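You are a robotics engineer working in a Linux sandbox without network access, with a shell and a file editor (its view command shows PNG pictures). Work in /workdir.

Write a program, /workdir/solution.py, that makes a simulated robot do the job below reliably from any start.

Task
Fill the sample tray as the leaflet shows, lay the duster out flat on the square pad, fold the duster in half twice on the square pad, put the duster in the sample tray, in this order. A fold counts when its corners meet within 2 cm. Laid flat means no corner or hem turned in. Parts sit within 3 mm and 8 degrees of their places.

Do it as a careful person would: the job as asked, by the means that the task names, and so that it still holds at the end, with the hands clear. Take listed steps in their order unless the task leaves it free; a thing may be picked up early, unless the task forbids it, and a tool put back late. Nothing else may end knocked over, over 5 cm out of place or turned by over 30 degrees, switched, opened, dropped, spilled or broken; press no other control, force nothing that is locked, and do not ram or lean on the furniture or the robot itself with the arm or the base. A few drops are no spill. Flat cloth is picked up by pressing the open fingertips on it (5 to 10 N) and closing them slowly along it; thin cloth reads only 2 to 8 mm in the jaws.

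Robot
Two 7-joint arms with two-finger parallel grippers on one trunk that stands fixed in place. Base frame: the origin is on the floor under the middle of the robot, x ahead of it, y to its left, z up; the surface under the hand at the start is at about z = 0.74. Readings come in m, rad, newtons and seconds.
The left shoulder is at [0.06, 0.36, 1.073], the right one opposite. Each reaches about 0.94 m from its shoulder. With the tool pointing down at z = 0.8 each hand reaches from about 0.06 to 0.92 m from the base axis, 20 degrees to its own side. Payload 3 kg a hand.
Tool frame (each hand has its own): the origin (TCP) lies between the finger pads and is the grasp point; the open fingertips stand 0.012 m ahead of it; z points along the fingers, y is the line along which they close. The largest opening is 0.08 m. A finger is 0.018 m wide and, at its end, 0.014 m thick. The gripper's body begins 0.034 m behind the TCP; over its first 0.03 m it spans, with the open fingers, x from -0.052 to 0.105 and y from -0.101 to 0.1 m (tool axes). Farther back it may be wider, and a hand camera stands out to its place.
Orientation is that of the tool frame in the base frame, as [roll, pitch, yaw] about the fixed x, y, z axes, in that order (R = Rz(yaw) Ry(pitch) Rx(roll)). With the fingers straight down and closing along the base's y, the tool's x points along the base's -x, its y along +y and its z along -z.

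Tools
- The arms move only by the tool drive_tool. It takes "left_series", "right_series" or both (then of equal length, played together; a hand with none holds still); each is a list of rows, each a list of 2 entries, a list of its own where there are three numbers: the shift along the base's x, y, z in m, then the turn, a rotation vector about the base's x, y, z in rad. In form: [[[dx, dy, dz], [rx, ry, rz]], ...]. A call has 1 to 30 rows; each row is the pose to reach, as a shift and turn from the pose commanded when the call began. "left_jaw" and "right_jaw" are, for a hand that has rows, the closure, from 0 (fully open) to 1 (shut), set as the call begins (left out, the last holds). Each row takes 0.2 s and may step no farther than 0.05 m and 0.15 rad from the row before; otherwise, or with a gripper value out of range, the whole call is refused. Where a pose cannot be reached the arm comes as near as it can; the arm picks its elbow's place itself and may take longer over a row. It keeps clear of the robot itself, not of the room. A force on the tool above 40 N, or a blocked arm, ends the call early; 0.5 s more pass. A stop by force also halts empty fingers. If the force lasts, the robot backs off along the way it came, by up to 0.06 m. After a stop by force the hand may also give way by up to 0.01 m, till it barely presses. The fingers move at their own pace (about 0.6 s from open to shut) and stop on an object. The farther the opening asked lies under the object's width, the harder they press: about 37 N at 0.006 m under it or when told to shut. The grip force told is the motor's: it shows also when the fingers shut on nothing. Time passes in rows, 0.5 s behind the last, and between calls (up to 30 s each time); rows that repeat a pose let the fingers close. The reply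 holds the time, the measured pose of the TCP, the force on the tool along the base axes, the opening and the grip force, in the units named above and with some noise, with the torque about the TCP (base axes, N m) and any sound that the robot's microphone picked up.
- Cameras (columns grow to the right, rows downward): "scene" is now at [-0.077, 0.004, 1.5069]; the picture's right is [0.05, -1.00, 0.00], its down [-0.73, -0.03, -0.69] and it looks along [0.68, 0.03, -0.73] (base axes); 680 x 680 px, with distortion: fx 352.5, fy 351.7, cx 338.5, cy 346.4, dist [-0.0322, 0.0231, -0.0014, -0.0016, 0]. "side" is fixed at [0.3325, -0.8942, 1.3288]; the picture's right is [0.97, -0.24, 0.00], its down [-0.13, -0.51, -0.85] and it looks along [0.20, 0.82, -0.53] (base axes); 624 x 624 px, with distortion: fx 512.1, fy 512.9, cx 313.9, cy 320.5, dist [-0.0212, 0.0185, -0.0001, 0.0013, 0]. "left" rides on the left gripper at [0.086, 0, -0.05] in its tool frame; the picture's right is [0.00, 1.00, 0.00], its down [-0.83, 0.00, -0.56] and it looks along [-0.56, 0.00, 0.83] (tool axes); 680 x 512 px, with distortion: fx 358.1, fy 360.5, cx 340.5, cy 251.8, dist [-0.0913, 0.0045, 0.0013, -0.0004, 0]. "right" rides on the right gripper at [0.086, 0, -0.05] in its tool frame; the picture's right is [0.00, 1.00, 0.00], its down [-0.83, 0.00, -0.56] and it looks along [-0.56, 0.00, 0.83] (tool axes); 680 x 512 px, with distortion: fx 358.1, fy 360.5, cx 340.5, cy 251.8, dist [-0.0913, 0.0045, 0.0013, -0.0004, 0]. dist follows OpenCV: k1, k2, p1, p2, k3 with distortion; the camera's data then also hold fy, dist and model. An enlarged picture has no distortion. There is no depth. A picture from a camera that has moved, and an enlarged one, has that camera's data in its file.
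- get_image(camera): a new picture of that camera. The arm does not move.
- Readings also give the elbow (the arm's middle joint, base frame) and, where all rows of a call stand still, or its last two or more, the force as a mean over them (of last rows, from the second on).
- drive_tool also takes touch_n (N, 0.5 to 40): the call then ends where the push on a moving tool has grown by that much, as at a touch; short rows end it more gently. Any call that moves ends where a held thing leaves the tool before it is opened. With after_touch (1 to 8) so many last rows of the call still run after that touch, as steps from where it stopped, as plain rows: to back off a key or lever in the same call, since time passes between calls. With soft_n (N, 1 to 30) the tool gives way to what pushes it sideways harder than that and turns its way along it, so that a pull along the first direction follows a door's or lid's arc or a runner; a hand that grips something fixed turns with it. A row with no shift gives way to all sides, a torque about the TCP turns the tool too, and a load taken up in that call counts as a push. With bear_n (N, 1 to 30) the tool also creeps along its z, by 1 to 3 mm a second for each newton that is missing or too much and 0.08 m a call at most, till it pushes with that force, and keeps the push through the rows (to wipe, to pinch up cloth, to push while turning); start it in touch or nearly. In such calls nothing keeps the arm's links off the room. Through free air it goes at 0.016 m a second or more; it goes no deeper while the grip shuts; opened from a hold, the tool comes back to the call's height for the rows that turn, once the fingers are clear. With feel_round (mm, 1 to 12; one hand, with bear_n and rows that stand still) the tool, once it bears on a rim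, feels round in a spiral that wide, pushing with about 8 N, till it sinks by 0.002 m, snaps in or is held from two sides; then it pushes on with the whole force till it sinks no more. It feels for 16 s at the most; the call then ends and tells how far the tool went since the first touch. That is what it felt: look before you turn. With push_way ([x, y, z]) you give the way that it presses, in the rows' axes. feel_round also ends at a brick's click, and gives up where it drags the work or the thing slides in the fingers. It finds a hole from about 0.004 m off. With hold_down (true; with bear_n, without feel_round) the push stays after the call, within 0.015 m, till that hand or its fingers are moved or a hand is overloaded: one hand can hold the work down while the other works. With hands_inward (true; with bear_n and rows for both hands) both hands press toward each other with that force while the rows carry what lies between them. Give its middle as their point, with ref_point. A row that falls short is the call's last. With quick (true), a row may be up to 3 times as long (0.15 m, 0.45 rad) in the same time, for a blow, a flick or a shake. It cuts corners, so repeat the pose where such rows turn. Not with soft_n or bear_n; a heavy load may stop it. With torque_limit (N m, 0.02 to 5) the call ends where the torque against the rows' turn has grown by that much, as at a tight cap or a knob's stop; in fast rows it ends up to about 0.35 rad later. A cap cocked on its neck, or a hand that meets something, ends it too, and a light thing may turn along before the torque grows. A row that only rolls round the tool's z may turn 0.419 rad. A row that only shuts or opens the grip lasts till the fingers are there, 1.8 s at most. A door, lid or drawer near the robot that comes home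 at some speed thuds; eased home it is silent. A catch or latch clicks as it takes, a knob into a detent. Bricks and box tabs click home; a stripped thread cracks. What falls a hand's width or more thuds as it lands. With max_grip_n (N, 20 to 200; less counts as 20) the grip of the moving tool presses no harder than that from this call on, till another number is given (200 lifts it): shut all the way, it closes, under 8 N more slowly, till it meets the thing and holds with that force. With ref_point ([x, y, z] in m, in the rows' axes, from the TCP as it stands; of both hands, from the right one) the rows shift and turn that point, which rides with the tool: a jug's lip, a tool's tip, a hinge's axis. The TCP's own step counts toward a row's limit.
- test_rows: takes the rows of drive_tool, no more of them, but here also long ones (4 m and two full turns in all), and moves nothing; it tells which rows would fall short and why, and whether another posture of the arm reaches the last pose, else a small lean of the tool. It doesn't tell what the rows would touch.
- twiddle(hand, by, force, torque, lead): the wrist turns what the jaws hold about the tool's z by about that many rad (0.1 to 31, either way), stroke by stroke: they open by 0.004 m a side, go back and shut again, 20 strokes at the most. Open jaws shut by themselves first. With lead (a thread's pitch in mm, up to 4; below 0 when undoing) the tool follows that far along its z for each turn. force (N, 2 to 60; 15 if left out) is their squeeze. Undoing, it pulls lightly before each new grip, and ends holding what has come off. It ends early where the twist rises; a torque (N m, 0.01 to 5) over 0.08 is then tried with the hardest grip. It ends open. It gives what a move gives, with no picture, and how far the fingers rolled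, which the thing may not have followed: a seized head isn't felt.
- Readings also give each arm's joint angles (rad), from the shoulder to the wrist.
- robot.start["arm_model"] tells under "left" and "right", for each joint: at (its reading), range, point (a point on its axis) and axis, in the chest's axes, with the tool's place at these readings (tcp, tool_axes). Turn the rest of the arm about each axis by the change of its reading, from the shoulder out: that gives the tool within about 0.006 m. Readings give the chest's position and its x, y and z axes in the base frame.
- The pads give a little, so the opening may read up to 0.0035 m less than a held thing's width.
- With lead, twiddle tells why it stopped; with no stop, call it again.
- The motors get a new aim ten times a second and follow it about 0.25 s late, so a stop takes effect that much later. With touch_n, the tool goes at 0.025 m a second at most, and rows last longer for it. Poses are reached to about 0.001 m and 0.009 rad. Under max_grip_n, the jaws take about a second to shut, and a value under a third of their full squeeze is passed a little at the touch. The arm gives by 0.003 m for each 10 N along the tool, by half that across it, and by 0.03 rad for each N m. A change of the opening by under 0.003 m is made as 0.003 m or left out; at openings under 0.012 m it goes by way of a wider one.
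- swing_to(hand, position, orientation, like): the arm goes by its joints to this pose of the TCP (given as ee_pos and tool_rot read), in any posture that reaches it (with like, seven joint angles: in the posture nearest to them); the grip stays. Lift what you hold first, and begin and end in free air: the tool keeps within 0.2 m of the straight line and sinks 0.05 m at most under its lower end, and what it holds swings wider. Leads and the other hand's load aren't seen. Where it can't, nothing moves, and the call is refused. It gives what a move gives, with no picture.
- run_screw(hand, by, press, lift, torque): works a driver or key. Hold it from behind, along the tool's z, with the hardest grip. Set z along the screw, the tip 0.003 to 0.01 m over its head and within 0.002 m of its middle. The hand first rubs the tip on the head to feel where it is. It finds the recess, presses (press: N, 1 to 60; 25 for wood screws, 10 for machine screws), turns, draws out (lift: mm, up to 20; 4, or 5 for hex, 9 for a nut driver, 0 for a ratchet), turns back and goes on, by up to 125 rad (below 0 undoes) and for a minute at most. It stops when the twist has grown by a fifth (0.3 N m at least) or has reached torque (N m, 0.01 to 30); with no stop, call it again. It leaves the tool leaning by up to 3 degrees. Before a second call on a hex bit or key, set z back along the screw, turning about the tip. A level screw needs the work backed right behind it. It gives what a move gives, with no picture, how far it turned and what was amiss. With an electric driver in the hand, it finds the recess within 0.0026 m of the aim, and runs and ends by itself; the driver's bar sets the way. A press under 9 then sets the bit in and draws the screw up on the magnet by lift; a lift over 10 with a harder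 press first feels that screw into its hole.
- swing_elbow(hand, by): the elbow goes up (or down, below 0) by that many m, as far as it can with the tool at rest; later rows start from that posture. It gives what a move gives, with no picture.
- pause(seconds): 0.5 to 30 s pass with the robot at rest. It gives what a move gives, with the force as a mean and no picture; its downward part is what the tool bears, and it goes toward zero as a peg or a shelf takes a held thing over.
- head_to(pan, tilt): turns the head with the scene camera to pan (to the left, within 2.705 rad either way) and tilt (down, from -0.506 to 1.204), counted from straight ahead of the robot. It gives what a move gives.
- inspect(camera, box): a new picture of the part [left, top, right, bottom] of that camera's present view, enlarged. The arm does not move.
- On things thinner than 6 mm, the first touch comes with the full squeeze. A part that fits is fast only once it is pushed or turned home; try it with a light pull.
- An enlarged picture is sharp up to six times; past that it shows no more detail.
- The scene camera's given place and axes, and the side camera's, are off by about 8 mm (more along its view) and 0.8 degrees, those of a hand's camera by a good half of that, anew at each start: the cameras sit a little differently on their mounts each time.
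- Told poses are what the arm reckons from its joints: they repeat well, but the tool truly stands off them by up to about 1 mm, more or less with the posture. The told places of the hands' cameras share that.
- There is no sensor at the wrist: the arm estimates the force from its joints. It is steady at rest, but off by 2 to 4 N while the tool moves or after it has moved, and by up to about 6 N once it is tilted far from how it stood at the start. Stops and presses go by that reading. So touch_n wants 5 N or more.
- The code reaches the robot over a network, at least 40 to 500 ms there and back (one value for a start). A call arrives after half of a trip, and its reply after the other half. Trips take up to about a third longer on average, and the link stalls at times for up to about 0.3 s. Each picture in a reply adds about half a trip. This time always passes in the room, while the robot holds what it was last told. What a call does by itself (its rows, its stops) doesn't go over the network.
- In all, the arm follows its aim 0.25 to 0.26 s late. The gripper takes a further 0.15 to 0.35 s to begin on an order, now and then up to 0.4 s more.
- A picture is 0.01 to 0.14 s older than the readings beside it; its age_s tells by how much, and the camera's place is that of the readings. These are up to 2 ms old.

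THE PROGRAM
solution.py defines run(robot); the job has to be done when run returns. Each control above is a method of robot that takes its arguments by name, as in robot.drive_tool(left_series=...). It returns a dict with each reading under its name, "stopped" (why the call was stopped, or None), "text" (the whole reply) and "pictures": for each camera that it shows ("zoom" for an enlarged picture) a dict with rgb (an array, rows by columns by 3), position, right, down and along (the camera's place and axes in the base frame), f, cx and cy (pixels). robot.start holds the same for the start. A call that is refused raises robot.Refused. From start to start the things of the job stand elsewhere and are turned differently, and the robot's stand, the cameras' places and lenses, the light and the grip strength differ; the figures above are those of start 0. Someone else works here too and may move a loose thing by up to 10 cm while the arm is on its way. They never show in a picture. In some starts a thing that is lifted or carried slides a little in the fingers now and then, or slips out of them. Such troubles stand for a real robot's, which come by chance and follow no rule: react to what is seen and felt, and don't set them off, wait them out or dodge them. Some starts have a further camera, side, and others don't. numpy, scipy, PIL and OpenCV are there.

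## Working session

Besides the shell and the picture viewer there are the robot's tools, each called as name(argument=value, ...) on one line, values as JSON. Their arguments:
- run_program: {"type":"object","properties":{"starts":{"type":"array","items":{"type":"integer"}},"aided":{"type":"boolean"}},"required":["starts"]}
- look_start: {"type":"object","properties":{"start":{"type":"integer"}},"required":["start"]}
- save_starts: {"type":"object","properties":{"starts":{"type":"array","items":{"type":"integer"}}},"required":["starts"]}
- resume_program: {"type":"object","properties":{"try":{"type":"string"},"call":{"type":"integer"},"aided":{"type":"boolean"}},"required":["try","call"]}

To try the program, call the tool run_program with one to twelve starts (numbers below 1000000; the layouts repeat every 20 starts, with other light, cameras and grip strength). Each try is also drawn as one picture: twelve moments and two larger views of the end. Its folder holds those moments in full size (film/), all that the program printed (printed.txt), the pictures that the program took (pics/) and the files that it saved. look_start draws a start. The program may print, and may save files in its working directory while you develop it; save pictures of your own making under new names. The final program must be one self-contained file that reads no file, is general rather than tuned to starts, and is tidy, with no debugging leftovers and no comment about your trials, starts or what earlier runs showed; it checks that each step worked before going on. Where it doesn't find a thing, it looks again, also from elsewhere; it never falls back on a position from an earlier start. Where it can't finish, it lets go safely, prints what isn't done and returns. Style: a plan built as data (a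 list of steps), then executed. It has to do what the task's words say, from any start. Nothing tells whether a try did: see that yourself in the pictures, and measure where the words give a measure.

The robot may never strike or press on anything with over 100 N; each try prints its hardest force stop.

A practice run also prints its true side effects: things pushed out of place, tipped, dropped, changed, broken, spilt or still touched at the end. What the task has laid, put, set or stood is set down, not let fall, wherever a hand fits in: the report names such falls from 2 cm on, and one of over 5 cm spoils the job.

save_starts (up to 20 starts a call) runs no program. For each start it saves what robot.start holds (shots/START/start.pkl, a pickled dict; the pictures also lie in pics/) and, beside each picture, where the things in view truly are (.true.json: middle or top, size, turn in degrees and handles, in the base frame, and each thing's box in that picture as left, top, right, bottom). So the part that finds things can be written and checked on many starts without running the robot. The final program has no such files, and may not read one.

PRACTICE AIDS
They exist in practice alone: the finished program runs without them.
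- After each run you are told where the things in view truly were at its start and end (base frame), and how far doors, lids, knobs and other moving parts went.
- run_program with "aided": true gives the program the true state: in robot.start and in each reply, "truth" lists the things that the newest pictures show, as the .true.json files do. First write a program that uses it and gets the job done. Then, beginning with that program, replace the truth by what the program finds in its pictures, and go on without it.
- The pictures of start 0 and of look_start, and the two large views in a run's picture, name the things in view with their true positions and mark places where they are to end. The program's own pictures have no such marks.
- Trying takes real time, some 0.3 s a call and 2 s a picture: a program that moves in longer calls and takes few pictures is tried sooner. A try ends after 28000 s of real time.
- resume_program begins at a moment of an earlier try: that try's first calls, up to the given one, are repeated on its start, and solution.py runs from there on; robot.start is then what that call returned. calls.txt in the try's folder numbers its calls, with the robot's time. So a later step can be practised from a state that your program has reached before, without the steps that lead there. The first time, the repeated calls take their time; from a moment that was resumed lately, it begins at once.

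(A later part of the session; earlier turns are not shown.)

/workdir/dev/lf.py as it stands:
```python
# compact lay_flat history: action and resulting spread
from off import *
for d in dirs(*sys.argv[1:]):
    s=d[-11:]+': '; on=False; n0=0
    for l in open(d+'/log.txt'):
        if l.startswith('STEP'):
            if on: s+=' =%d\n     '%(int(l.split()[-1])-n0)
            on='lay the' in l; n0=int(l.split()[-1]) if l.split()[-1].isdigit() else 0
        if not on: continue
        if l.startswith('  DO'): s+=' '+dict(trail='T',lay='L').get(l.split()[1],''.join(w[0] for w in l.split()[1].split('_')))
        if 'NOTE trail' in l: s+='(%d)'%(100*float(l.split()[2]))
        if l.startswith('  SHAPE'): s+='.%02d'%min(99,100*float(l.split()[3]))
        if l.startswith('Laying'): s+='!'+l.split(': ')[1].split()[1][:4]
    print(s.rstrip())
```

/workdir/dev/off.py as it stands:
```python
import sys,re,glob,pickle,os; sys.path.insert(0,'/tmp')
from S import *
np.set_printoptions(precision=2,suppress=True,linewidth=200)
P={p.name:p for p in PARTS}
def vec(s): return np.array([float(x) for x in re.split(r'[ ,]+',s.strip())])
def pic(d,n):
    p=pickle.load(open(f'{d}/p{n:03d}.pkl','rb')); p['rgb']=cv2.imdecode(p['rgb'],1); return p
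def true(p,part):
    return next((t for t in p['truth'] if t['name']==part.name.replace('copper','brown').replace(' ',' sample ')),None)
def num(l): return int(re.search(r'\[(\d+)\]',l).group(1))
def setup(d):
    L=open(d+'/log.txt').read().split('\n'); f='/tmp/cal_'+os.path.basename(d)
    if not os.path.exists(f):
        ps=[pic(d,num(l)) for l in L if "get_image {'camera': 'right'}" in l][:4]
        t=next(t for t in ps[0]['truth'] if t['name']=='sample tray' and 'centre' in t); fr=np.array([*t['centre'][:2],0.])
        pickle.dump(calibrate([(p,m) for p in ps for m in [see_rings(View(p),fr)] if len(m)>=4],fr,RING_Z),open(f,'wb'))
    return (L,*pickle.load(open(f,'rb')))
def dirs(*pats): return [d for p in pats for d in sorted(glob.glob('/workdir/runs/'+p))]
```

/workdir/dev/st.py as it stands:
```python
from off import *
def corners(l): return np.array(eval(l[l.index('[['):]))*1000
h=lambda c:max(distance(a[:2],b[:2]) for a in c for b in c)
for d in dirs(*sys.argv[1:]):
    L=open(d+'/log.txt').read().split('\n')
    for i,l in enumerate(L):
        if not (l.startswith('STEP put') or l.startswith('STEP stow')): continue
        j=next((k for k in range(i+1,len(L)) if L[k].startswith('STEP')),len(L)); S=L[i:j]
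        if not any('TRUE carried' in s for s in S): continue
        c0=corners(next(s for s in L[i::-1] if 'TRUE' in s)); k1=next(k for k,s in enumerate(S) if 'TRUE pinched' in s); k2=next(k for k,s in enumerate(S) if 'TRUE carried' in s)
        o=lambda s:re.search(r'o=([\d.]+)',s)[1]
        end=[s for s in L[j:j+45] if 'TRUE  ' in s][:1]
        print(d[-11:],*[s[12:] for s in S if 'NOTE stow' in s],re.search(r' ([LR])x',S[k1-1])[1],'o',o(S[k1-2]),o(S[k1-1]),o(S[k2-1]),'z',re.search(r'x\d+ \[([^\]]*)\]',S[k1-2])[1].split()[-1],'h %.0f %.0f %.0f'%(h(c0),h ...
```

run_program(starts=[100,102,103,104,105,107,108,109,111,112,114,117], aided=true)

```text
start 100: the program ran to its end; ended at 839 s after 352 calls; force stops 0; side effects: st cloth is still touched; picture: runs/064_start100/film.png
truly, at the start (base frame, m): gold sample reflector middle [0.425, -0.36, 0.754], turned -36.0 degrees; white sample reflector middle [0.524, -0.363, 0.754], turned -172.0 degrees; silver sample reflector middle [0.629, -0.298, 0.754], turned -92.0 degrees; brown sample reflector middle [0.779, -0.441, 0.754], turned -75.0 degrees; black sample reflector middle [0.79, -0.361, 0.754], turned -107.0 degrees; blue sample lens middle [0.815, -0.209, 0.751], turned 6.0 degrees; pink sample lens middle [0.667, -0.404, 0.751], turned 147.0 degrees; red sample lens middle [0.707, -0.334, 0.751], turned 170.0 degrees; purple sample lens middle [0.43, -0.475, 0.751], turned 30.0 degrees; yellow sample lens middle [0.508, -0.426, 0.751], turned 78.0 degrees; green sample lens middle [0.795, -0.297, 0.751], turned 84.0 degrees; duster middle [0.693, 0.518, 0.754], its own corners [[0.64, 0.593, 0.741], [0.629, 0.509, 0.741], [0.766, 0.445, 0.742], [0.812, 0.573,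 0.741]], 36% lying open; square pad top [0.6, 0.225, 0.742], turned -90.0 degrees; sample tray top [0.666, -0.11, 0.745], turned -90.0 degrees; sample tray middle [0.6, -0.11, 0.754], turned -90.0 degrees
truly, at the end (base frame, m): gold sample reflector middle [0.425, -0.36, 0.754], turned -36.0 degrees; white sample reflector middle [0.524, -0.363, 0.754], turned -172.0 degrees; silver sample reflector middle [0.629, -0.298, 0.754], turned -92.0 degrees; brown sample reflector middle [0.779, -0.441, 0.754], turned -75.0 degrees; black sample reflector middle [0.79, -0.361, 0.754], turned -107.0 degrees; blue sample lens middle [0.815, -0.209, 0.751], turned 6.0 degrees; pink sample lens middle [0.667, -0.404, 0.751], turned 147.0 degrees; red sample lens middle [0.707, -0.334, 0.751], turned 170.0 degrees; purple sample lens middle [0.43, -0.475, 0.751], turned 30.0 degrees; yellow sample lens middle [0.508, -0.426, 0.751], turned 78.0 degrees; green sample lens middle [0.795, -0.297, 0.751], turned 84.0 degrees; duster middle [0.475, 0.402, 0.757], its own corners [[0.377, 0.4, 0.732], [0.491, 0.324, 0.769], [0.493, 0.541, 0.767], [0.513, 0.447, 0.75]], 30% lying open; square pad top [0.6, 0.225, 0.742], turned -90.0 degrees; sample tray top [0.667, -0.11, 0.745], turned -90.0 degrees; sample tray middle [0.6, -0.11, 0.754], turned -90.0 degrees; folded blue t-shirt middle [0.649, 0.873, 0.769], turned -89.0 degrees
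EXC ^^^^^^^^^^^^^^
  File "solution.py", line 216, in call
    reply = getattr(self.robot, control)(**arguments)
  File "solution.py", line 1865, in g
    if time.time()-_T0>CAP: raise SystemError('real time cap')
                            ^^^^^^^^^^^^^^^^^^^^^^^^^^^^^^^^^^
SystemError: real time cap

start 102: the program ran to its end; ended at 896 s after 471 calls; force stops 1, the hardest at 40 N; side effects: none; picture: runs/064_start102/film.png
truly, at the start (base frame, m): gold sample reflector middle [0.539, -0.476, 0.754], turned -6.0 degrees; white sample reflector middle [0.646, -0.527, 0.754], turned 93.0 degrees; silver sample reflector middle [0.682, -0.46, 0.754], turned 156.0 degrees; brown sample reflector middle [0.566, -0.406, 0.754], turned 7.0 degrees; black sample reflector middle [0.762, -0.51, 0.754], turned 175.0 degrees; blue sample lens middle [0.435, -0.469, 0.751], turned 5.0 degrees; pink sample lens middle [0.504, -0.555, 0.751], turned -31.0 degrees; red sample lens middle [0.651, -0.597, 0.751], turned 165.0 degrees; purple sample lens middle [0.754, -0.396, 0.751], turned -12.0 degrees; yellow sample lens middle [0.442, -0.559, 0.751], turned 164.0 degrees; green sample lens middle [0.702, -0.572, 0.751], turned 26.0 degrees; duster middle [0.624, 0.401, 0.755], its own corners [[0.551, 0.478, 0.741], [0.566, 0.385, 0.741], [0.704, 0.328, 0.742], [0.696, 0.498, 0.741]], 36% lying open; square pad top [0.55, 0.125, 0.742], turned -90.0 degrees; sample tray top [0.617, -0.21, 0.745], turned -90.0 degrees; sample tray middle [0.55, -0.21, 0.754], turned -90.0 degrees
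truly, at the end (base frame, m): gold sample reflector middle [0.539, -0.476, 0.754], turned -6.0 degrees; white sample reflector middle [0.646, -0.527, 0.754], turned 93.0 degrees; silver sample reflector middle [0.682, -0.46, 0.754], turned 156.0 degrees; brown sample reflector middle [0.566, -0.406, 0.754], turned 7.0 degrees; black sample reflector middle [0.762, -0.51, 0.754], turned 175.0 degrees; blue sample lens middle [0.435, -0.469, 0.751], turned 5.0 degrees; pink sample lens middle [0.504, -0.555, 0.751], turned -31.0 degrees; red sample lens middle [0.651, -0.597, 0.751], turned 165.0 degrees; purple sample lens middle [0.754, -0.396, 0.751], turned -12.0 degrees; yellow sample lens middle [0.442, -0.559, 0.751], turned 164.0 degrees; green sample lens middle [0.702, -0.572, 0.751], turned 26.0 degrees; duster middle [0.617, 0.197, 0.749], its own corners [[0.677, 0.258, 0.747], [0.686, 0.253, 0.746], [0.679, 0.261, 0.755], [0.671, 0.269, 0.752]], 26% lying open; square pad top [0.55, 0.125, 0.742], turned -90.0 degrees; sample tray top [0.617, -0.21, 0.745], turned -90.0 degrees; sample tray middle [0.55, -0.21, 0.754], turned -90.0 degrees
EXC ^^^^^^^^^^^^^^
  File "solution.py", line 216, in call
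    reply = getattr(self.robot, control)(**arguments)
  File "solution.py", line 1865, in g
    if time.time()-_T0>CAP: raise SystemError('real time cap')
                            ^^^^^^^^^^^^^^^^^^^^^^^^^^^^^^^^^^
SystemError: real time cap

start 103: the program ran to its end; ended at 776 s after 386 calls; force stops 0; side effects: none; picture: runs/064_start103/film.png
truly, at the start (base frame, m): gold sample reflector middle [0.486, -0.447, 0.754], turned -140.0 degrees; white sample reflector middle [0.514, -0.619, 0.754], turned 155.0 degrees; silver sample reflector middle [0.61, -0.456, 0.754], turned 102.0 degrees; brown sample reflector middle [0.707, -0.509, 0.754], turned -25.0 degrees; black sample reflector middle [0.908, -0.576, 0.754], turned -153.0 degrees; blue sample lens middle [0.523, -0.508, 0.751], turned -23.0 degrees; pink sample lens middle [0.554, -0.45, 0.751], turned -90.0 degrees; red sample lens middle [0.431, -0.515, 0.751], turned -137.0 degrees; purple sample lens middle [0.615, -0.526, 0.751], turned -101.0 degrees; yellow sample lens middle [0.789, -0.503, 0.751], turned 169.0 degrees; green sample lens middle [0.634, -0.589, 0.751], turned 126.0 degrees; duster middle [0.604, 0.394, 0.754], its own corners [[0.561, 0.469, 0.741], [0.535, 0.389, 0.741], [0.667, 0.304, 0.741], [0.645, 0.385, 0.759]], 34% lying open; square pad top [0.6, 0.075, 0.742], turned -90.0 degrees; sample tray top [0.667, -0.26, 0.745], turned -90.0 degrees; sample tray middle [0.6, -0.26, 0.754], turned -90.0 degrees
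truly, at the end (base frame, m): gold sample reflector middle [0.486, -0.447, 0.754], turned -140.0 degrees; white sample reflector middle [0.514, -0.619, 0.754], turned 155.0 degrees; silver sample reflector middle [0.61, -0.456, 0.754], turned 102.0 degrees; brown sample reflector middle [0.707, -0.509, 0.754], turned -25.0 degrees; black sample reflector middle [0.908, -0.576, 0.754], turned -153.0 degrees; blue sample lens middle [0.523, -0.508, 0.751], turned -23.0 degrees; pink sample lens middle [0.554, -0.45, 0.751], turned -90.0 degrees; red sample lens middle [0.431, -0.515, 0.751], turned -137.0 degrees; purple sample lens middle [0.615, -0.526, 0.751], turned -101.0 degrees; yellow sample lens middle [0.789, -0.503, 0.751], turned 169.0 degrees; green sample lens middle [0.634, -0.589, 0.751], turned 126.0 degrees; duster middle [0.642, 0.159, 0.75], its own corners [[0.628, -0.029, 0.752], [0.565, 0.179, 0.766], [0.744, 0.247, 0.746], [0.594, 0.173, 0.747]], 36% lying open; square pad top [0.6, 0.075, 0.742], turned -90.0 degrees; sample tray top [0.667, -0.26, 0.745], turned -90.0 degrees; sample tray middle [0.6, -0.26, 0.754], turned -90.0 degrees; sample tray leaflet middle [0.941, -0.289, 0.873], turned -85.0 degrees
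EXC ^^^^^^^^^^^^^^
  File "solution.py", line 216, in call
    reply = getattr(self.robot, control)(**arguments)
  File "solution.py", line 1865, in g
    if time.time()-_T0>CAP: raise SystemError('real time cap')
                            ^^^^^^^^^^^^^^^^^^^^^^^^^^^^^^^^^^
SystemError: real time cap

start 104: the program ran to its end; ended at 819 s after 401 calls; force stops 1, the hardest at 40 N; side effects: none; picture: runs/064_start104/film.png
truly, at the start (base frame, m): gold sample reflector middle [0.468, -0.597, 0.754], turned 18.0 degrees; white sample reflector middle [0.519, -0.444, 0.754], turned 56.0 degrees; silver sample reflector middle [0.601, -0.529, 0.754], turned -172.0 degrees; brown sample reflector middle [0.811, -0.596, 0.754], turned -89.0 degrees; black sample reflector middle [0.678, -0.451, 0.754], turned 96.0 degrees; blue sample lens middle [0.601, -0.454, 0.751], turned -30.0 degrees; pink sample lens middle [0.587, -0.636, 0.751], turned -44.0 degrees; red sample lens middle [0.666, -0.517, 0.751], turned -114.0 degrees; purple sample lens middle [0.804, -0.455, 0.751], turned -56.0 degrees; yellow sample lens middle [0.758, -0.506, 0.751], turned -74.0 degrees; green sample lens middle [0.744, -0.442, 0.751], turned 13.0 degrees; duster middle [0.691, 0.379, 0.756], its own corners [[0.671, 0.45, 0.741], [0.63, 0.378, 0.741], [0.721, 0.273, 0.741], [0.817, 0.391, 0.741]], 30% lying open; square pad top [0.6, 0.075, 0.742], turned -90.0 degrees; sample tray top [0.667, -0.26, 0.745], turned -90.0 degrees; sample tray middle [0.6, -0.26, 0.754], turned -90.0 degrees
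truly, at the end (base frame, m): gold sample reflector middle [0.468, -0.597, 0.754], turned 18.0 degrees; white sample reflector middle [0.519, -0.444, 0.754], turned 56.0 degrees; silver sample reflector middle [0.601, -0.529, 0.754], turned -172.0 degrees; brown sample reflector middle [0.811, -0.596, 0.754], turned -89.0 degrees; black sample reflector middle [0.678, -0.451, 0.754], turned 96.0 degrees; blue sample lens middle [0.601, -0.454, 0.751], turned -30.0 degrees; pink sample lens middle [0.587, -0.636, 0.751], turned -44.0 degrees; red sample lens middle [0.666, -0.517, 0.751], turned -114.0 degrees; purple sample lens middle [0.804, -0.455, 0.751], turned -56.0 degrees; yellow sample lens middle [0.758, -0.506, 0.751], turned -74.0 degrees; green sample lens middle [0.744, -0.442, 0.751], turned 13.0 degrees; duster middle [0.667, -0.262, 0.755], its own corners [[0.684, -0.199, 0.746], [0.738, -0.22, 0.746], [0.732, -0.202, 0.746], [0.701, -0.198, 0.754]], 22% lying open; square pad top [0.6, 0.075, 0.742], turned -90.0 degrees; sample tray top [0.667, -0.26, 0.745], turned -90.0 degrees; strap box middle [0.4, 0.805, 0.751], turned -95.0 degrees; folded blue t-shirt middle [0.648, 0.723, 0.769], turned -89.0 degrees

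start 105: the program ran to its end; ended at 884 s after 456 calls; force stops 4, the hardest at 40 N; side effects: st cloth is still touched; picture: runs/064_start105/film.png
truly, at the start (base frame, m): gold sample reflector middle [0.662, -0.368, 0.754], turned -24.0 degrees; white sample reflector middle [0.564, -0.459, 0.754], turned 171.0 degrees; silver sample reflector middle [0.474, -0.375, 0.754], turned 46.0 degrees; brown sample reflector middle [0.493, -0.476, 0.754], turned -20.0 degrees; black sample reflector middle [0.553, -0.37, 0.754], turned -75.0 degrees; blue sample lens middle [0.528, -0.556, 0.751], turned 13.0 degrees; pink sample lens middle [0.312, -0.359, 0.751], turned 172.0 degrees; red sample lens middle [0.409, -0.381, 0.751], turned -80.0 degrees; purple sample lens middle [0.414, -0.431, 0.751], turned 4.0 degrees; yellow sample lens middle [0.585, -0.535, 0.751], turned -35.0 degrees; green sample lens middle [0.732, -0.387, 0.751], turned -2.0 degrees; duster middle [0.439, 0.455, 0.754], its own corners [[0.385, 0.526, 0.741], [0.363, 0.448, 0.741], [0.515, 0.386, 0.741], [0.49, 0.529, 0.741]], 39% lying open; square pad top [0.45, 0.175, 0.742], turned -90.0 degrees; sample tray top [0.517, -0.16, 0.745], turned -90.0 degrees; sample tray middle [0.45, -0.16, 0.754], turned -90.0 degrees; sample tray leaflet middle [0.78, -0.094, 0.873], turned -102.0 degrees
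truly, at the end (base frame, m): gold sample reflector middle [0.662, -0.368, 0.754], turned -24.0 degrees; white sample reflector middle [0.564, -0.459, 0.754], turned 171.0 degrees; silver sample reflector middle [0.474, -0.375, 0.754], turned 46.0 degrees; brown sample reflector middle [0.493, -0.476, 0.754], turned -20.0 degrees; black sample reflector middle [0.553, -0.37, 0.754], turned -75.0 degrees; blue sample lens middle [0.528, -0.556, 0.751], turned 13.0 degrees; pink sample lens middle [0.312, -0.359, 0.751], turned 172.0 degrees; red sample lens middle [0.409, -0.381, 0.751], turned -80.0 degrees; purple sample lens middle [0.414, -0.431, 0.751], turned 4.0 degrees; yellow sample lens middle [0.585, -0.535, 0.751], turned -35.0 degrees; duster middle [0.537, 0.244, 0.748], its own corners [[0.595, 0.318, 0.755], [0.595, 0.301, 0.749], [0.599, 0.303, 0.751], [0.595, 0.301, 0.754]], 27% lying open; square pad top [0.45, 0.175, 0.742], turned -90.0 degrees; sample tray top [0.517, -0.16, 0.745], turned -90.0 degrees; folded blue t-shirt middle [0.498, 0.823, 0.769], turned -89.0 degrees; sample tray middle [0.45, -0.16, 0.754], turned -90.0 degrees; sample tray leaflet middle [0.783, -0.094, 0.873], turned -102.0 degrees
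EXC ^^^^^^^^^^^^^^
  File "solution.py", line 216, in call
    reply = getattr(self.robot, control)(**arguments)
  File "solution.py", line 1865, in g
    if time.time()-_T0>CAP: raise SystemError('real time cap')
                            ^^^^^^^^^^^^^^^^^^^^^^^^^^^^^^^^^^
SystemError: real time cap

start 107: the program ran to its end; ended at 763 s after 349 calls; force stops 1, the hardest at 40 N; side effects: st cloth is still touched; picture: runs/064_start107/film.png
truly, at the start (base frame, m): gold sample reflector middle [0.659, -0.483, 0.754], turned -38.0 degrees; white sample reflector middle [0.581, -0.412, 0.754], turned -178.0 degrees; silver sample reflector middle [0.67, -0.411, 0.754], turned 2.0 degrees; brown sample reflector middle [0.752, -0.504, 0.754], turned -116.0 degrees; black sample reflector middle [0.772, -0.576, 0.754], turned 33.0 degrees; blue sample lens middle [0.861, -0.372, 0.751], turned -32.0 degrees; pink sample lens middle [0.536, -0.612, 0.751], turned 116.0 degrees; red sample lens middle [0.488, -0.448, 0.751], turned 12.0 degrees; purple sample lens middle [0.726, -0.4, 0.751], turned 127.0 degrees; yellow sample lens middle [0.526, -0.539, 0.751], turned 51.0 degrees; green sample lens middle [0.822, -0.47, 0.751], turned -4.0 degrees; duster middle [0.685, 0.425, 0.755], its own corners [[0.637, 0.495, 0.741], [0.615, 0.421, 0.741], [0.773, 0.329, 0.741], [0.798, 0.502, 0.742]], 45% lying open; square pad top [0.65, 0.125, 0.742], turned -90.0 degrees; sample tray top [0.717, -0.21, 0.745], turned -90.0 degrees
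truly, at the end (base frame, m): gold sample reflector middle [0.659, -0.483, 0.754], turned -38.0 degrees; white sample reflector middle [0.581, -0.412, 0.754], turned -178.0 degrees; silver sample reflector middle [0.67, -0.411, 0.754], turned 2.0 degrees; brown sample reflector middle [0.752, -0.504, 0.754], turned -116.0 degrees; black sample reflector middle [0.772, -0.576, 0.754], turned 33.0 degrees; blue sample lens middle [0.861, -0.372, 0.751], turned -32.0 degrees; pink sample lens middle [0.536, -0.612, 0.751], turned 116.0 degrees; red sample lens middle [0.488, -0.448, 0.751], turned 12.0 degrees; purple sample lens middle [0.726, -0.4, 0.751], turned 127.0 degrees; yellow sample lens middle [0.526, -0.539, 0.751], turned 51.0 degrees; green sample lens middle [0.822, -0.47, 0.751], turned -4.0 degrees; duster middle [0.673, 0.193, 0.753], its own corners [[0.744, 0.319, 0.759], [0.568, 0.23, 0.747], [0.617, 0.0, 0.777], [0.621, 0.21, 0.745]], 35% lying open; square pad top [0.65, 0.125, 0.742], turned -90.0 degrees; sample tray top [0.717, -0.21, 0.745], turned -90.0 degrees; sample tray middle [0.65, -0.21, 0.754], turned -90.0 degrees; sample tray leaflet middle [1.009, -0.128, 0.873], turned -92.0 degrees
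EXC ^^^^^^^^^^^^^^
  File "solution.py", line 216, in call
    reply = getattr(self.robot, control)(**arguments)
  File "solution.py", line 1865, in g
    if time.time()-_T0>CAP: raise SystemError('real time cap')
                            ^^^^^^^^^^^^^^^^^^^^^^^^^^^^^^^^^^
SystemError: real time cap

start 108: the program ran to its end; ended at 824 s after 437 calls; force stops 1, the hardest at 40 N; side effects: none; picture: runs/064_start108/film.png
truly, at the start (base frame, m): gold sample reflector middle [0.54, -0.456, 0.754], turned 112.0 degrees; white sample reflector middle [0.571, -0.535, 0.754], turned -15.0 degrees; silver sample reflector middle [0.784, -0.476, 0.754], turned -99.0 degrees; brown sample reflector middle [0.46, -0.578, 0.754], turned -107.0 degrees; black sample reflector middle [0.72, -0.457, 0.754], turned 15.0 degrees; blue sample lens middle [0.507, -0.512, 0.751], turned -179.0 degrees; pink sample lens middle [0.472, -0.462, 0.751], turned 83.0 degrees; red sample lens middle [0.664, -0.521, 0.751], turned -85.0 degrees; purple sample lens middle [0.657, -0.47, 0.751], turned 98.0 degrees; yellow sample lens middle [0.811, -0.596, 0.751], turned 148.0 degrees; green sample lens middle [0.809, -0.351, 0.751], turned -125.0 degrees; duster middle [0.607, 0.392, 0.755], its own corners [[0.565, 0.457, 0.741], [0.535, 0.386, 0.741], [0.658, 0.295, 0.742], [0.633, 0.411, 0.758]], 37% lying open; square pad top [0.6, 0.075, 0.742], turned -90.0 degrees; sample tray top [0.667, -0.26, 0.745], turned -90.0 degrees
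truly, at the end (base frame, m): gold sample reflector middle [0.54, -0.456, 0.754], turned 112.0 degrees; white sample reflector middle [0.571, -0.535, 0.754], turned -15.0 degrees; silver sample reflector middle [0.784, -0.476, 0.754], turned -99.0 degrees; brown sample reflector middle [0.46, -0.578, 0.754], turned -107.0 degrees; black sample reflector middle [0.72, -0.457, 0.754], turned 15.0 degrees; blue sample lens middle [0.507, -0.512, 0.751], turned -179.0 degrees; pink sample lens middle [0.472, -0.462, 0.751], turned 83.0 degrees; red sample lens middle [0.664, -0.521, 0.751], turned -85.0 degrees; purple sample lens middle [0.657, -0.47, 0.751], turned 98.0 degrees; yellow sample lens middle [0.811, -0.596, 0.751], turned 148.0 degrees; green sample lens middle [0.809, -0.351, 0.751], turned -125.0 degrees; duster middle [0.584, 0.077, 0.745], its own corners [[0.718, -0.055, 0.743], [0.463, -0.035, 0.743], [0.45, 0.207, 0.743], [0.704, 0.19, 0.761]], 95% lying open; square pad top [0.6, 0.075, 0.742], turned -90.0 degrees; sample tray top [0.667, -0.26, 0.745], turned -90.0 degrees; sample tray middle [0.6, -0.26, 0.754], turned -90.0 degrees
EXC ^^^^^^^^^^^^^^
  File "solution.py", line 216, in call
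    reply = getattr(self.robot, control)(**arguments)
  File "solution.py", line 1865, in g
    if time.time()-_T0>CAP: raise SystemError('real time cap')
                            ^^^^^^^^^^^^^^^^^^^^^^^^^^^^^^^^^^
SystemError: real time cap

start 109: the program ran to its end; ended at 734 s after 364 calls; force stops 0; side effects: st cloth is still touched; picture: runs/064_start109/film.png
truly, at the start (base frame, m): gold sample reflector middle [0.403, -0.516, 0.754], turned 93.0 degrees; white sample reflector middle [0.588, -0.691, 0.754], turned 176.0 degrees; silver sample reflector middle [0.64, -0.62, 0.754], turned -170.0 degrees; brown sample reflector middle [0.352, -0.6, 0.754], turned -20.0 degrees; black sample reflector middle [0.592, -0.52, 0.754], turned -40.0 degrees; blue sample lens middle [0.444, -0.597, 0.751], turned -105.0 degrees; pink sample lens middle [0.464, -0.529, 0.751], turned -118.0 degrees; red sample lens middle [0.425, -0.712, 0.751], turned 39.0 degrees; purple sample lens middle [0.662, -0.501, 0.751], turned 139.0 degrees; yellow sample lens middle [0.525, -0.718, 0.751], turned -156.0 degrees; green sample lens middle [0.677, -0.557, 0.751], turned 18.0 degrees; duster middle [0.541, 0.327, 0.756], its own corners [[0.516, 0.395, 0.741], [0.475, 0.328, 0.742], [0.597, 0.248, 0.741], [0.651, 0.41, 0.745]], 37% lying open; square pad top [0.5, 0.025, 0.742], turned -90.0 degrees; sample tray top [0.567, -0.31, 0.745], turned -90.0 degrees; sample tray leaflet middle [0.854, -0.266, 0.873], turned -96.0 degrees; sample tray middle [0.5, -0.31, 0.754], turned -90.0 degrees
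truly, at the end (base frame, m): gold sample reflector middle [0.403, -0.516, 0.754], turned 93.0 degrees; white sample reflector middle [0.588, -0.691, 0.754], turned 176.0 degrees; silver sample reflector middle [0.64, -0.62, 0.754], turned -170.0 degrees; brown sample reflector middle [0.352, -0.6, 0.754], turned -20.0 degrees; black sample reflector middle [0.592, -0.52, 0.754], turned -40.0 degrees; blue sample lens middle [0.444, -0.597, 0.751], turned -105.0 degrees; pink sample lens middle [0.464, -0.529, 0.751], turned -118.0 degrees; red sample lens middle [0.425, -0.712, 0.751], turned 39.0 degrees; purple sample lens middle [0.662, -0.501, 0.751], turned 139.0 degrees; yellow sample lens middle [0.525, -0.718, 0.751], turned -156.0 degrees; green sample lens middle [0.677, -0.557, 0.751], turned 18.0 degrees; duster middle [0.463, 0.289, 0.756], its own corners [[0.482, 0.203, 0.743], [0.447, 0.34, 0.75], [0.363, 0.253, 0.741], [0.446, 0.374, 0.779]], 23% lying open; square pad top [0.5, 0.025, 0.742], turned -90.0 degrees; sample tray top [0.567, -0.31, 0.745], turned -90.0 degrees; sample tray middle [0.5, -0.31, 0.754], turned -90.0 degrees; folded blue t-shirt middle [0.548, 0.673, 0.769], turned -89.0 degrees
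EXC ^^^^^^^^^^^^^^
  File "solution.py", line 216, in call
    reply = getattr(self.robot, control)(**arguments)
  File "solution.py", line 1865, in g
    if time.time()-_T0>CAP: raise SystemError('real time cap')
                            ^^^^^^^^^^^^^^^^^^^^^^^^^^^^^^^^^^
SystemError: real time cap

start 111: the program ran to its end; ended at 924 s after 416 calls; force stops 0; side effects: none; picture: runs/064_start111/film.png
truly, at the start (base frame, m): gold sample reflector middle [0.49, -0.545, 0.754], turned 99.0 degrees; white sample reflector middle [0.678, -0.72, 0.754], turned 157.0 degrees; silver sample reflector middle [0.561, -0.74, 0.754], turned 34.0 degrees; brown sample reflector middle [0.769, -0.7, 0.754], turned -94.0 degrees; black sample reflector middle [0.641, -0.634, 0.754], turned -49.0 degrees; blue sample lens middle [0.528, -0.605, 0.751], turned 145.0 degrees; pink sample lens middle [0.433, -0.588, 0.751], turned 96.0 degrees; red sample lens middle [0.449, -0.643, 0.751], turned 15.0 degrees; purple sample lens middle [0.622, -0.568, 0.751], turned 154.0 degrees; yellow sample lens middle [0.7, -0.64, 0.751], turned -108.0 degrees; green sample lens middle [0.455, -0.699, 0.751], turned -101.0 degrees; duster middle [0.574, 0.249, 0.753], its own corners [[0.523, 0.324, 0.741], [0.504, 0.244, 0.741], [0.651, 0.176, 0.741], [0.681, 0.311, 0.741]], 39% lying open; square pad top [0.6, -0.025, 0.742], turned -90.0 degrees; sample tray top [0.667, -0.36, 0.745], turned -90.0 degrees; sample tray middle [0.6, -0.36, 0.754], turned -90.0 degrees
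truly, at the end (base frame, m): gold sample reflector middle [0.49, -0.545, 0.754], turned 99.0 degrees; white sample reflector middle [0.678, -0.72, 0.754], turned 157.0 degrees; silver sample reflector middle [0.561, -0.74, 0.754], turned 34.0 degrees; brown sample reflector middle [0.769, -0.7, 0.754], turned -94.0 degrees; black sample reflector middle [0.641, -0.634, 0.754], turned -49.0 degrees; blue sample lens middle [0.528, -0.605, 0.751], turned 145.0 degrees; pink sample lens middle [0.433, -0.588, 0.751], turned 96.0 degrees; red sample lens middle [0.449, -0.643, 0.751], turned 15.0 degrees; purple sample lens middle [0.622, -0.568, 0.751], turned 154.0 degrees; yellow sample lens middle [0.7, -0.64, 0.751], turned -108.0 degrees; green sample lens middle [0.455, -0.699, 0.751], turned -101.0 degrees; duster middle [0.664, -0.359, 0.759], its own corners [[0.736, -0.318, 0.755], [0.727, -0.305, 0.761], [0.729, -0.302, 0.749], [0.708, -0.299, 0.746]], 20% lying open; square pad top [0.6, -0.025, 0.742], turned -90.0 degrees; sample tray top [0.667, -0.36, 0.745], turned -90.0 degrees; strap box middle [0.4, 0.705, 0.751], turned -95.0 degrees; red tub middle [0.4, 0.792, 0.758], turned -90.0 degrees

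start 112: the program ran to its end; ended at 711 s after 341 calls; force stops 0; side effects: none; picture: runs/064_start112/film.png
truly, at the start (base frame, m): gold sample reflector middle [0.33, -0.466, 0.754], turned 28.0 degrees; white sample reflector middle [0.524, -0.461, 0.754], turned 90.0 degrees; silver sample reflector middle [0.418, -0.404, 0.754], turned 172.0 degrees; brown sample reflector middle [0.505, -0.546, 0.754], turned -101.0 degrees; black sample reflector middle [0.709, -0.289, 0.754], turned 60.0 degrees; blue sample lens middle [0.662, -0.546, 0.751], turned 137.0 degrees; pink sample lens middle [0.398, -0.53, 0.751], turned -84.0 degrees; red sample lens middle [0.45, -0.573, 0.751], turned 79.0 degrees; purple sample lens middle [0.704, -0.38, 0.751], turned -137.0 degrees; yellow sample lens middle [0.516, -0.394, 0.751], turned 78.0 degrees; green sample lens middle [0.591, -0.492, 0.751], turned 159.0 degrees; duster middle [0.535, 0.419, 0.757], its own corners [[0.532, 0.492, 0.741], [0.479, 0.433, 0.741], [0.588, 0.346, 0.742], [0.61, 0.508, 0.742]], 35% lying open; square pad top [0.5, 0.125, 0.742], turned -90.0 degrees; sample tray top [0.567, -0.21, 0.745], turned -90.0 degrees; sample tray middle [0.5, -0.21, 0.754], turned -90.0 degrees; sample tray leaflet middle [0.858, -0.215, 0.873], turned -87.0 degrees
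truly, at the end (base frame, m): gold sample reflector middle [0.33, -0.466, 0.754], turned 28.0 degrees; white sample reflector middle [0.524, -0.461, 0.754], turned 90.0 degrees; silver sample reflector middle [0.418, -0.404, 0.754], turned 172.0 degrees; brown sample reflector middle [0.505, -0.546, 0.754], turned -101.0 degrees; black sample reflector middle [0.709, -0.289, 0.754], turned 60.0 degrees; blue sample lens middle [0.662, -0.546, 0.751], turned 137.0 degrees; pink sample lens middle [0.398, -0.53, 0.751], turned -84.0 degrees; red sample lens middle [0.45, -0.573, 0.751], turned 79.0 degrees; purple sample lens middle [0.704, -0.38, 0.751], turned -137.0 degrees; yellow sample lens middle [0.516, -0.394, 0.751], turned 78.0 degrees; green sample lens middle [0.591, -0.492, 0.751], turned 159.0 degrees; duster middle [0.564, -0.215, 0.759], its own corners [[0.622, -0.16, 0.746], [0.575, -0.148, 0.753], [0.637, -0.181, 0.746], [0.62, -0.157, 0.749]], 20% lying open; square pad top [0.5, 0.125, 0.742], turned -90.0 degrees; sample tray top [0.567, -0.21, 0.745], turned -90.0 degrees; folded blue t-shirt middle [0.548, 0.773, 0.769], turned -89.0 degrees; folded blue t-shirt middle [0.555, 0.776, 0.749], turned -91.0 degrees

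start 114: the program ran to its end; ended at 770 s after 352 calls; force stops 0; side effects: st cloth is still touched; picture: runs/064_start114/film.png
truly, at the start (base frame, m): gold sample reflector middle [0.594, -0.419, 0.754], turned -114.0 degrees; white sample reflector middle [0.703, -0.455, 0.754], turned -63.0 degrees; silver sample reflector middle [0.499, -0.561, 0.754], turned 140.0 degrees; brown sample reflector middle [0.744, -0.551, 0.754], turned -42.0 degrees; black sample reflector middle [0.751, -0.337, 0.754], turned 169.0 degrees; blue sample lens middle [0.786, -0.45, 0.751], turned -107.0 degrees; pink sample lens middle [0.663, -0.395, 0.751], turned 80.0 degrees; red sample lens middle [0.534, -0.382, 0.751], turned 130.0 degrees; purple sample lens middle [0.547, -0.492, 0.751], turned 95.0 degrees; yellow sample lens middle [0.477, -0.448, 0.751], turned -175.0 degrees; green sample lens middle [0.444, -0.367, 0.751], turned 24.0 degrees; duster middle [0.682, 0.44, 0.756], its own corners [[0.646, 0.508, 0.741], [0.619, 0.435, 0.742], [0.748, 0.372, 0.741], [0.767, 0.538, 0.745]], 35% lying open; square pad top [0.6, 0.175, 0.742], turned -90.0 degrees; sample tray top [0.666, -0.16, 0.745], turned -90.0 degrees; sample tray middle [0.6, -0.16, 0.754], turned -90.0 degrees
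truly, at the end (base frame, m): gold sample reflector middle [0.594, -0.419, 0.754], turned -114.0 degrees; white sample reflector middle [0.703, -0.455, 0.754], turned -63.0 degrees; silver sample reflector middle [0.499, -0.561, 0.754], turned 140.0 degrees; brown sample reflector middle [0.744, -0.551, 0.754], turned -42.0 degrees; black sample reflector middle [0.751, -0.337, 0.754], turned 169.0 degrees; blue sample lens middle [0.786, -0.45, 0.751], turned -107.0 degrees; pink sample lens middle [0.663, -0.395, 0.751], turned 80.0 degrees; red sample lens middle [0.534, -0.382, 0.751], turned 130.0 degrees; purple sample lens middle [0.547, -0.492, 0.751], turned 95.0 degrees; yellow sample lens middle [0.477, -0.448, 0.751], turned -175.0 degrees; green sample lens middle [0.444, -0.367, 0.751], turned 24.0 degrees; duster middle [0.494, 0.32, 0.75], its own corners [[0.493, 0.244, 0.748], [0.497, 0.474, 0.793], [0.539, 0.273, 0.749], [0.467, 0.168, 0.75]], 46% lying open; square pad top [0.6, 0.175, 0.742], turned -90.0 degrees; sample tray top [0.666, -0.16, 0.745], turned -90.0 degrees; folded blue t-shirt middle [0.649, 0.823, 0.769], turned -89.0 degrees; folded blue t-shirt middle [0.656, 0.826, 0.749], turned -91.0 degrees
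EXC ^^^^^^^^^^^^^^
  File "solution.py", line 216, in call
    reply = getattr(self.robot, control)(**arguments)
  File "solution.py", line 1865, in g
    if time.time()-_T0>CAP: raise SystemError('real time cap')
                            ^^^^^^^^^^^^^^^^^^^^^^^^^^^^^^^^^^
SystemError: real time cap

start 117: the program ran to its end; ended at 803 s after 426 calls; force stops 0; side effects: st cloth is still touched; picture: runs/064_start117/film.png
truly, at the start (base frame, m): gold sample reflector middle [0.554, -0.485, 0.754], turned -42.0 degrees; white sample reflector middle [0.438, -0.549, 0.754], turned 140.0 degrees; silver sample reflector middle [0.664, -0.494, 0.754], turned 148.0 degrees; brown sample reflector middle [0.568, -0.356, 0.754], turned -128.0 degrees; black sample reflector middle [0.479, -0.437, 0.754], turned -28.0 degrees; blue sample lens middle [0.64, -0.408, 0.751], turned -105.0 degrees; pink sample lens middle [0.413, -0.421, 0.751], turned 152.0 degrees; red sample lens middle [0.728, -0.428, 0.751], turned -11.0 degrees; purple sample lens middle [0.836, -0.42, 0.751], turned 28.0 degrees; yellow sample lens middle [0.727, -0.378, 0.751], turned 78.0 degrees; green sample lens middle [0.674, -0.337, 0.751], turned 156.0 degrees; duster middle [0.593, 0.453, 0.756], its own corners [[0.508, 0.518, 0.741], [0.534, 0.448, 0.742], [0.67, 0.359, 0.741], [0.666, 0.563, 0.741]], 36% lying open; square pad top [0.55, 0.175, 0.742], turned -90.0 degrees; sample tray top [0.617, -0.16, 0.745], turned -90.0 degrees; sample tray middle [0.55, -0.16, 0.754], turned -90.0 degrees; sample tray leaflet middle [0.887, -0.148, 0.873], turned -91.0 degrees
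truly, at the end (base frame, m): gold sample reflector middle [0.554, -0.485, 0.754], turned -42.0 degrees; white sample reflector middle [0.438, -0.549, 0.754], turned 140.0 degrees; silver sample reflector middle [0.664, -0.494, 0.754], turned 148.0 degrees; brown sample reflector middle [0.568, -0.356, 0.754], turned -128.0 degrees; black sample reflector middle [0.479, -0.437, 0.754], turned -28.0 degrees; blue sample lens middle [0.64, -0.408, 0.751], turned -105.0 degrees; pink sample lens middle [0.413, -0.421, 0.751], turned 152.0 degrees; red sample lens middle [0.728, -0.428, 0.751], turned -11.0 degrees; purple sample lens middle [0.836, -0.42, 0.751], turned 28.0 degrees; yellow sample lens middle [0.727, -0.378, 0.751], turned 78.0 degrees; green sample lens middle [0.674, -0.337, 0.751], turned 156.0 degrees; duster middle [0.549, 0.176, 0.745], its own corners [[0.415, 0.047, 0.748], [0.674, 0.046, 0.753], [0.683, 0.305, 0.743], [0.42, 0.298, 0.754]], 95% lying open; square pad top [0.55, 0.175, 0.742], turned -90.0 degrees; sample tray top [0.617, -0.16, 0.745], turned -90.0 degrees; sample tray middle [0.55, -0.16, 0.754], turned -90.0 degrees
EXC ^^^^^^^^^^^^^^
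  File "solution.py", line 216, in call
    reply = getattr(self.robot, control)(**arguments)
  File "solution.py", line 1865, in g
    if time.time()-_T0>CAP: raise SystemError('real time cap')
                            ^^^^^^^^^^^^^^^^^^^^^^^^^^^^^^^^^^
SystemError: real time cap
```

```bash
cd /workdir/dev; cat ../src/*.py > /tmp/S.py; python lf.py '064*'; python st.py '064*'
```

```text
64_start100: .35 T(25).67 L.97 =46
     .23.20 T(19).34(30).45 L.41 T(16).22(32).33 T(24).29 T(22).39(27).48 L.36 T
64_start102: .35 T(27).55 L.92 cl.94.94 cs.94.95 =96
     .22.17 T(14).21(34).34 L.44 T(26).37 L.34 T(27).41 T(26).53 L.91 cl.94.96 =216
64_start103: .32 T(26).42 T(25).55 L.94 cl.96.97 =92
     .22.17 T(7).14(22).34(30).35 T(22).26(30).32 T(16).24(28)
64_start104: .29 T(16).30(29).53 L.94 cl.93.94 cs.95.96 =105
     .21.19 T(14).25(31).43 L.91 cl.90.94 ic.94 =115
64_start105: .38 T(26).38 T(23).33(22).30(20).28.28 T(24).47 L.51 T(26)!pinc.47 T(17).28(32).44 L.93 ic.93.94 cl.95.95 cs.94.95 bl.95 ic.95.95 L.95 ic.96 cl.96.97 =369
64_start107: .45 T(25).46 L.95 cl.97.98 =73
     .19.20 T(22).28(24).35(24).34.34 L.37 T(23).31(24).28(30)
64_start108: .36 T(24).44 T(20).27(30).54 L.91 cl.92.94 ic.95 cs.94.95 bs.96 =159
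     .21.15 T(17).24(30).35 L.80 L.85 cl.88.92 ic.94 cs.93.92 bl.93 bs
64_start109: .37 T(26).48 L.93 ic.97.97 =75
     .21.17 T(9).18(8).14(24).38 L!pinc.39 T(26).32 L.61 T(24).37(27).38 T
64_start111: .39 T(24).38(33).37 L.84 cl.93.93 ic.92 cs.93.94 bl.94 bs.91.93 L.96 ic.97 cs.95.97 bs.96 ic.96 cs.95.97 L.97 ic.97 =312
64_start112: .34 T(27).45 L.57 T(22).35(26).35 L.34 T(27).40 L.82 L.94 ic.95.96 cl.96.96 cs.96.96 bl.97 =240
64_start114: .33 T(27).41 L!dust.36 T(23).35(31).46 T(26).49 L.84 cl.94.95 bl.95 =171
     .25 T(11).23(23).46(22).45.45 L.45 T(23).35(30)
64_start117: .34 T(25).43 L.42 T(25).43 L.81 cl.83.84 bl.95 ic.95 cs.95.95 cl.96.96 =177
     .26 T(23).34(31).38 L.71 L.87 cl.92.93 ic.94 bl.94 =122
64_start100 bite70 L o 0.0051 0.0048 0.0048 z 0.7568 h 9 9 14 14
64_start102 bite70 R o 0.0078 0.0069 0.0067 z 0.757 h 19 19 25 25
64_start103 along40 R o 0.0028 0.0017 0.0017 z 0.7568 h 19 19 55 54
64_start103 back R o 0.0028 0.0028 0.0028 z 0.7615 h 54 60 64 63
64_start103 bite70 R o 0.005 0.0048 0.0048 z 0.757 h 63 57 67 72
64_start104 along60 R o 0.0061 0.0043 0.0043 z 0.7583 h 4 20 37 36
64_start104 along40 R o 0.0043 0.0043 0.0043 z 0.7582 h 11 13 57 58
64_start107 along40 R o 0.0035 0.0035 0.0035 z 0.7589 h 23 25 60 60
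64_start107 back R o 0.007 0.0063 0.0063 z 0.7605 h 60 60 63 65
64_start107 along60 R o 0.0059 0.0056 0.0056 z 0.7577 h 65 62 60 63
64_start108 bite70 R o 0.0089 0.0062 0.0061 z 0.7571 h 58 58 59 59
64_start109 along60 R o 0.0061 0.0047 0.0047 z 0.7583 h 12 14 86 86
64_start111 along60 R o 0.0073 0.0067 0.0067 z 0.7582 h 20 19 34 34
64_start112 along60 R o 0.0077 0.0057 0.0057 z 0.7581 h 30 27 70 70
64_start117 along40 R o 0.0022 0.0022 0.0022 z 0.758 h 24 25 28 27
64_start117 back R o 0.0036 0.0029 0.0022 z 0.7601 h 27 30 82 82
```

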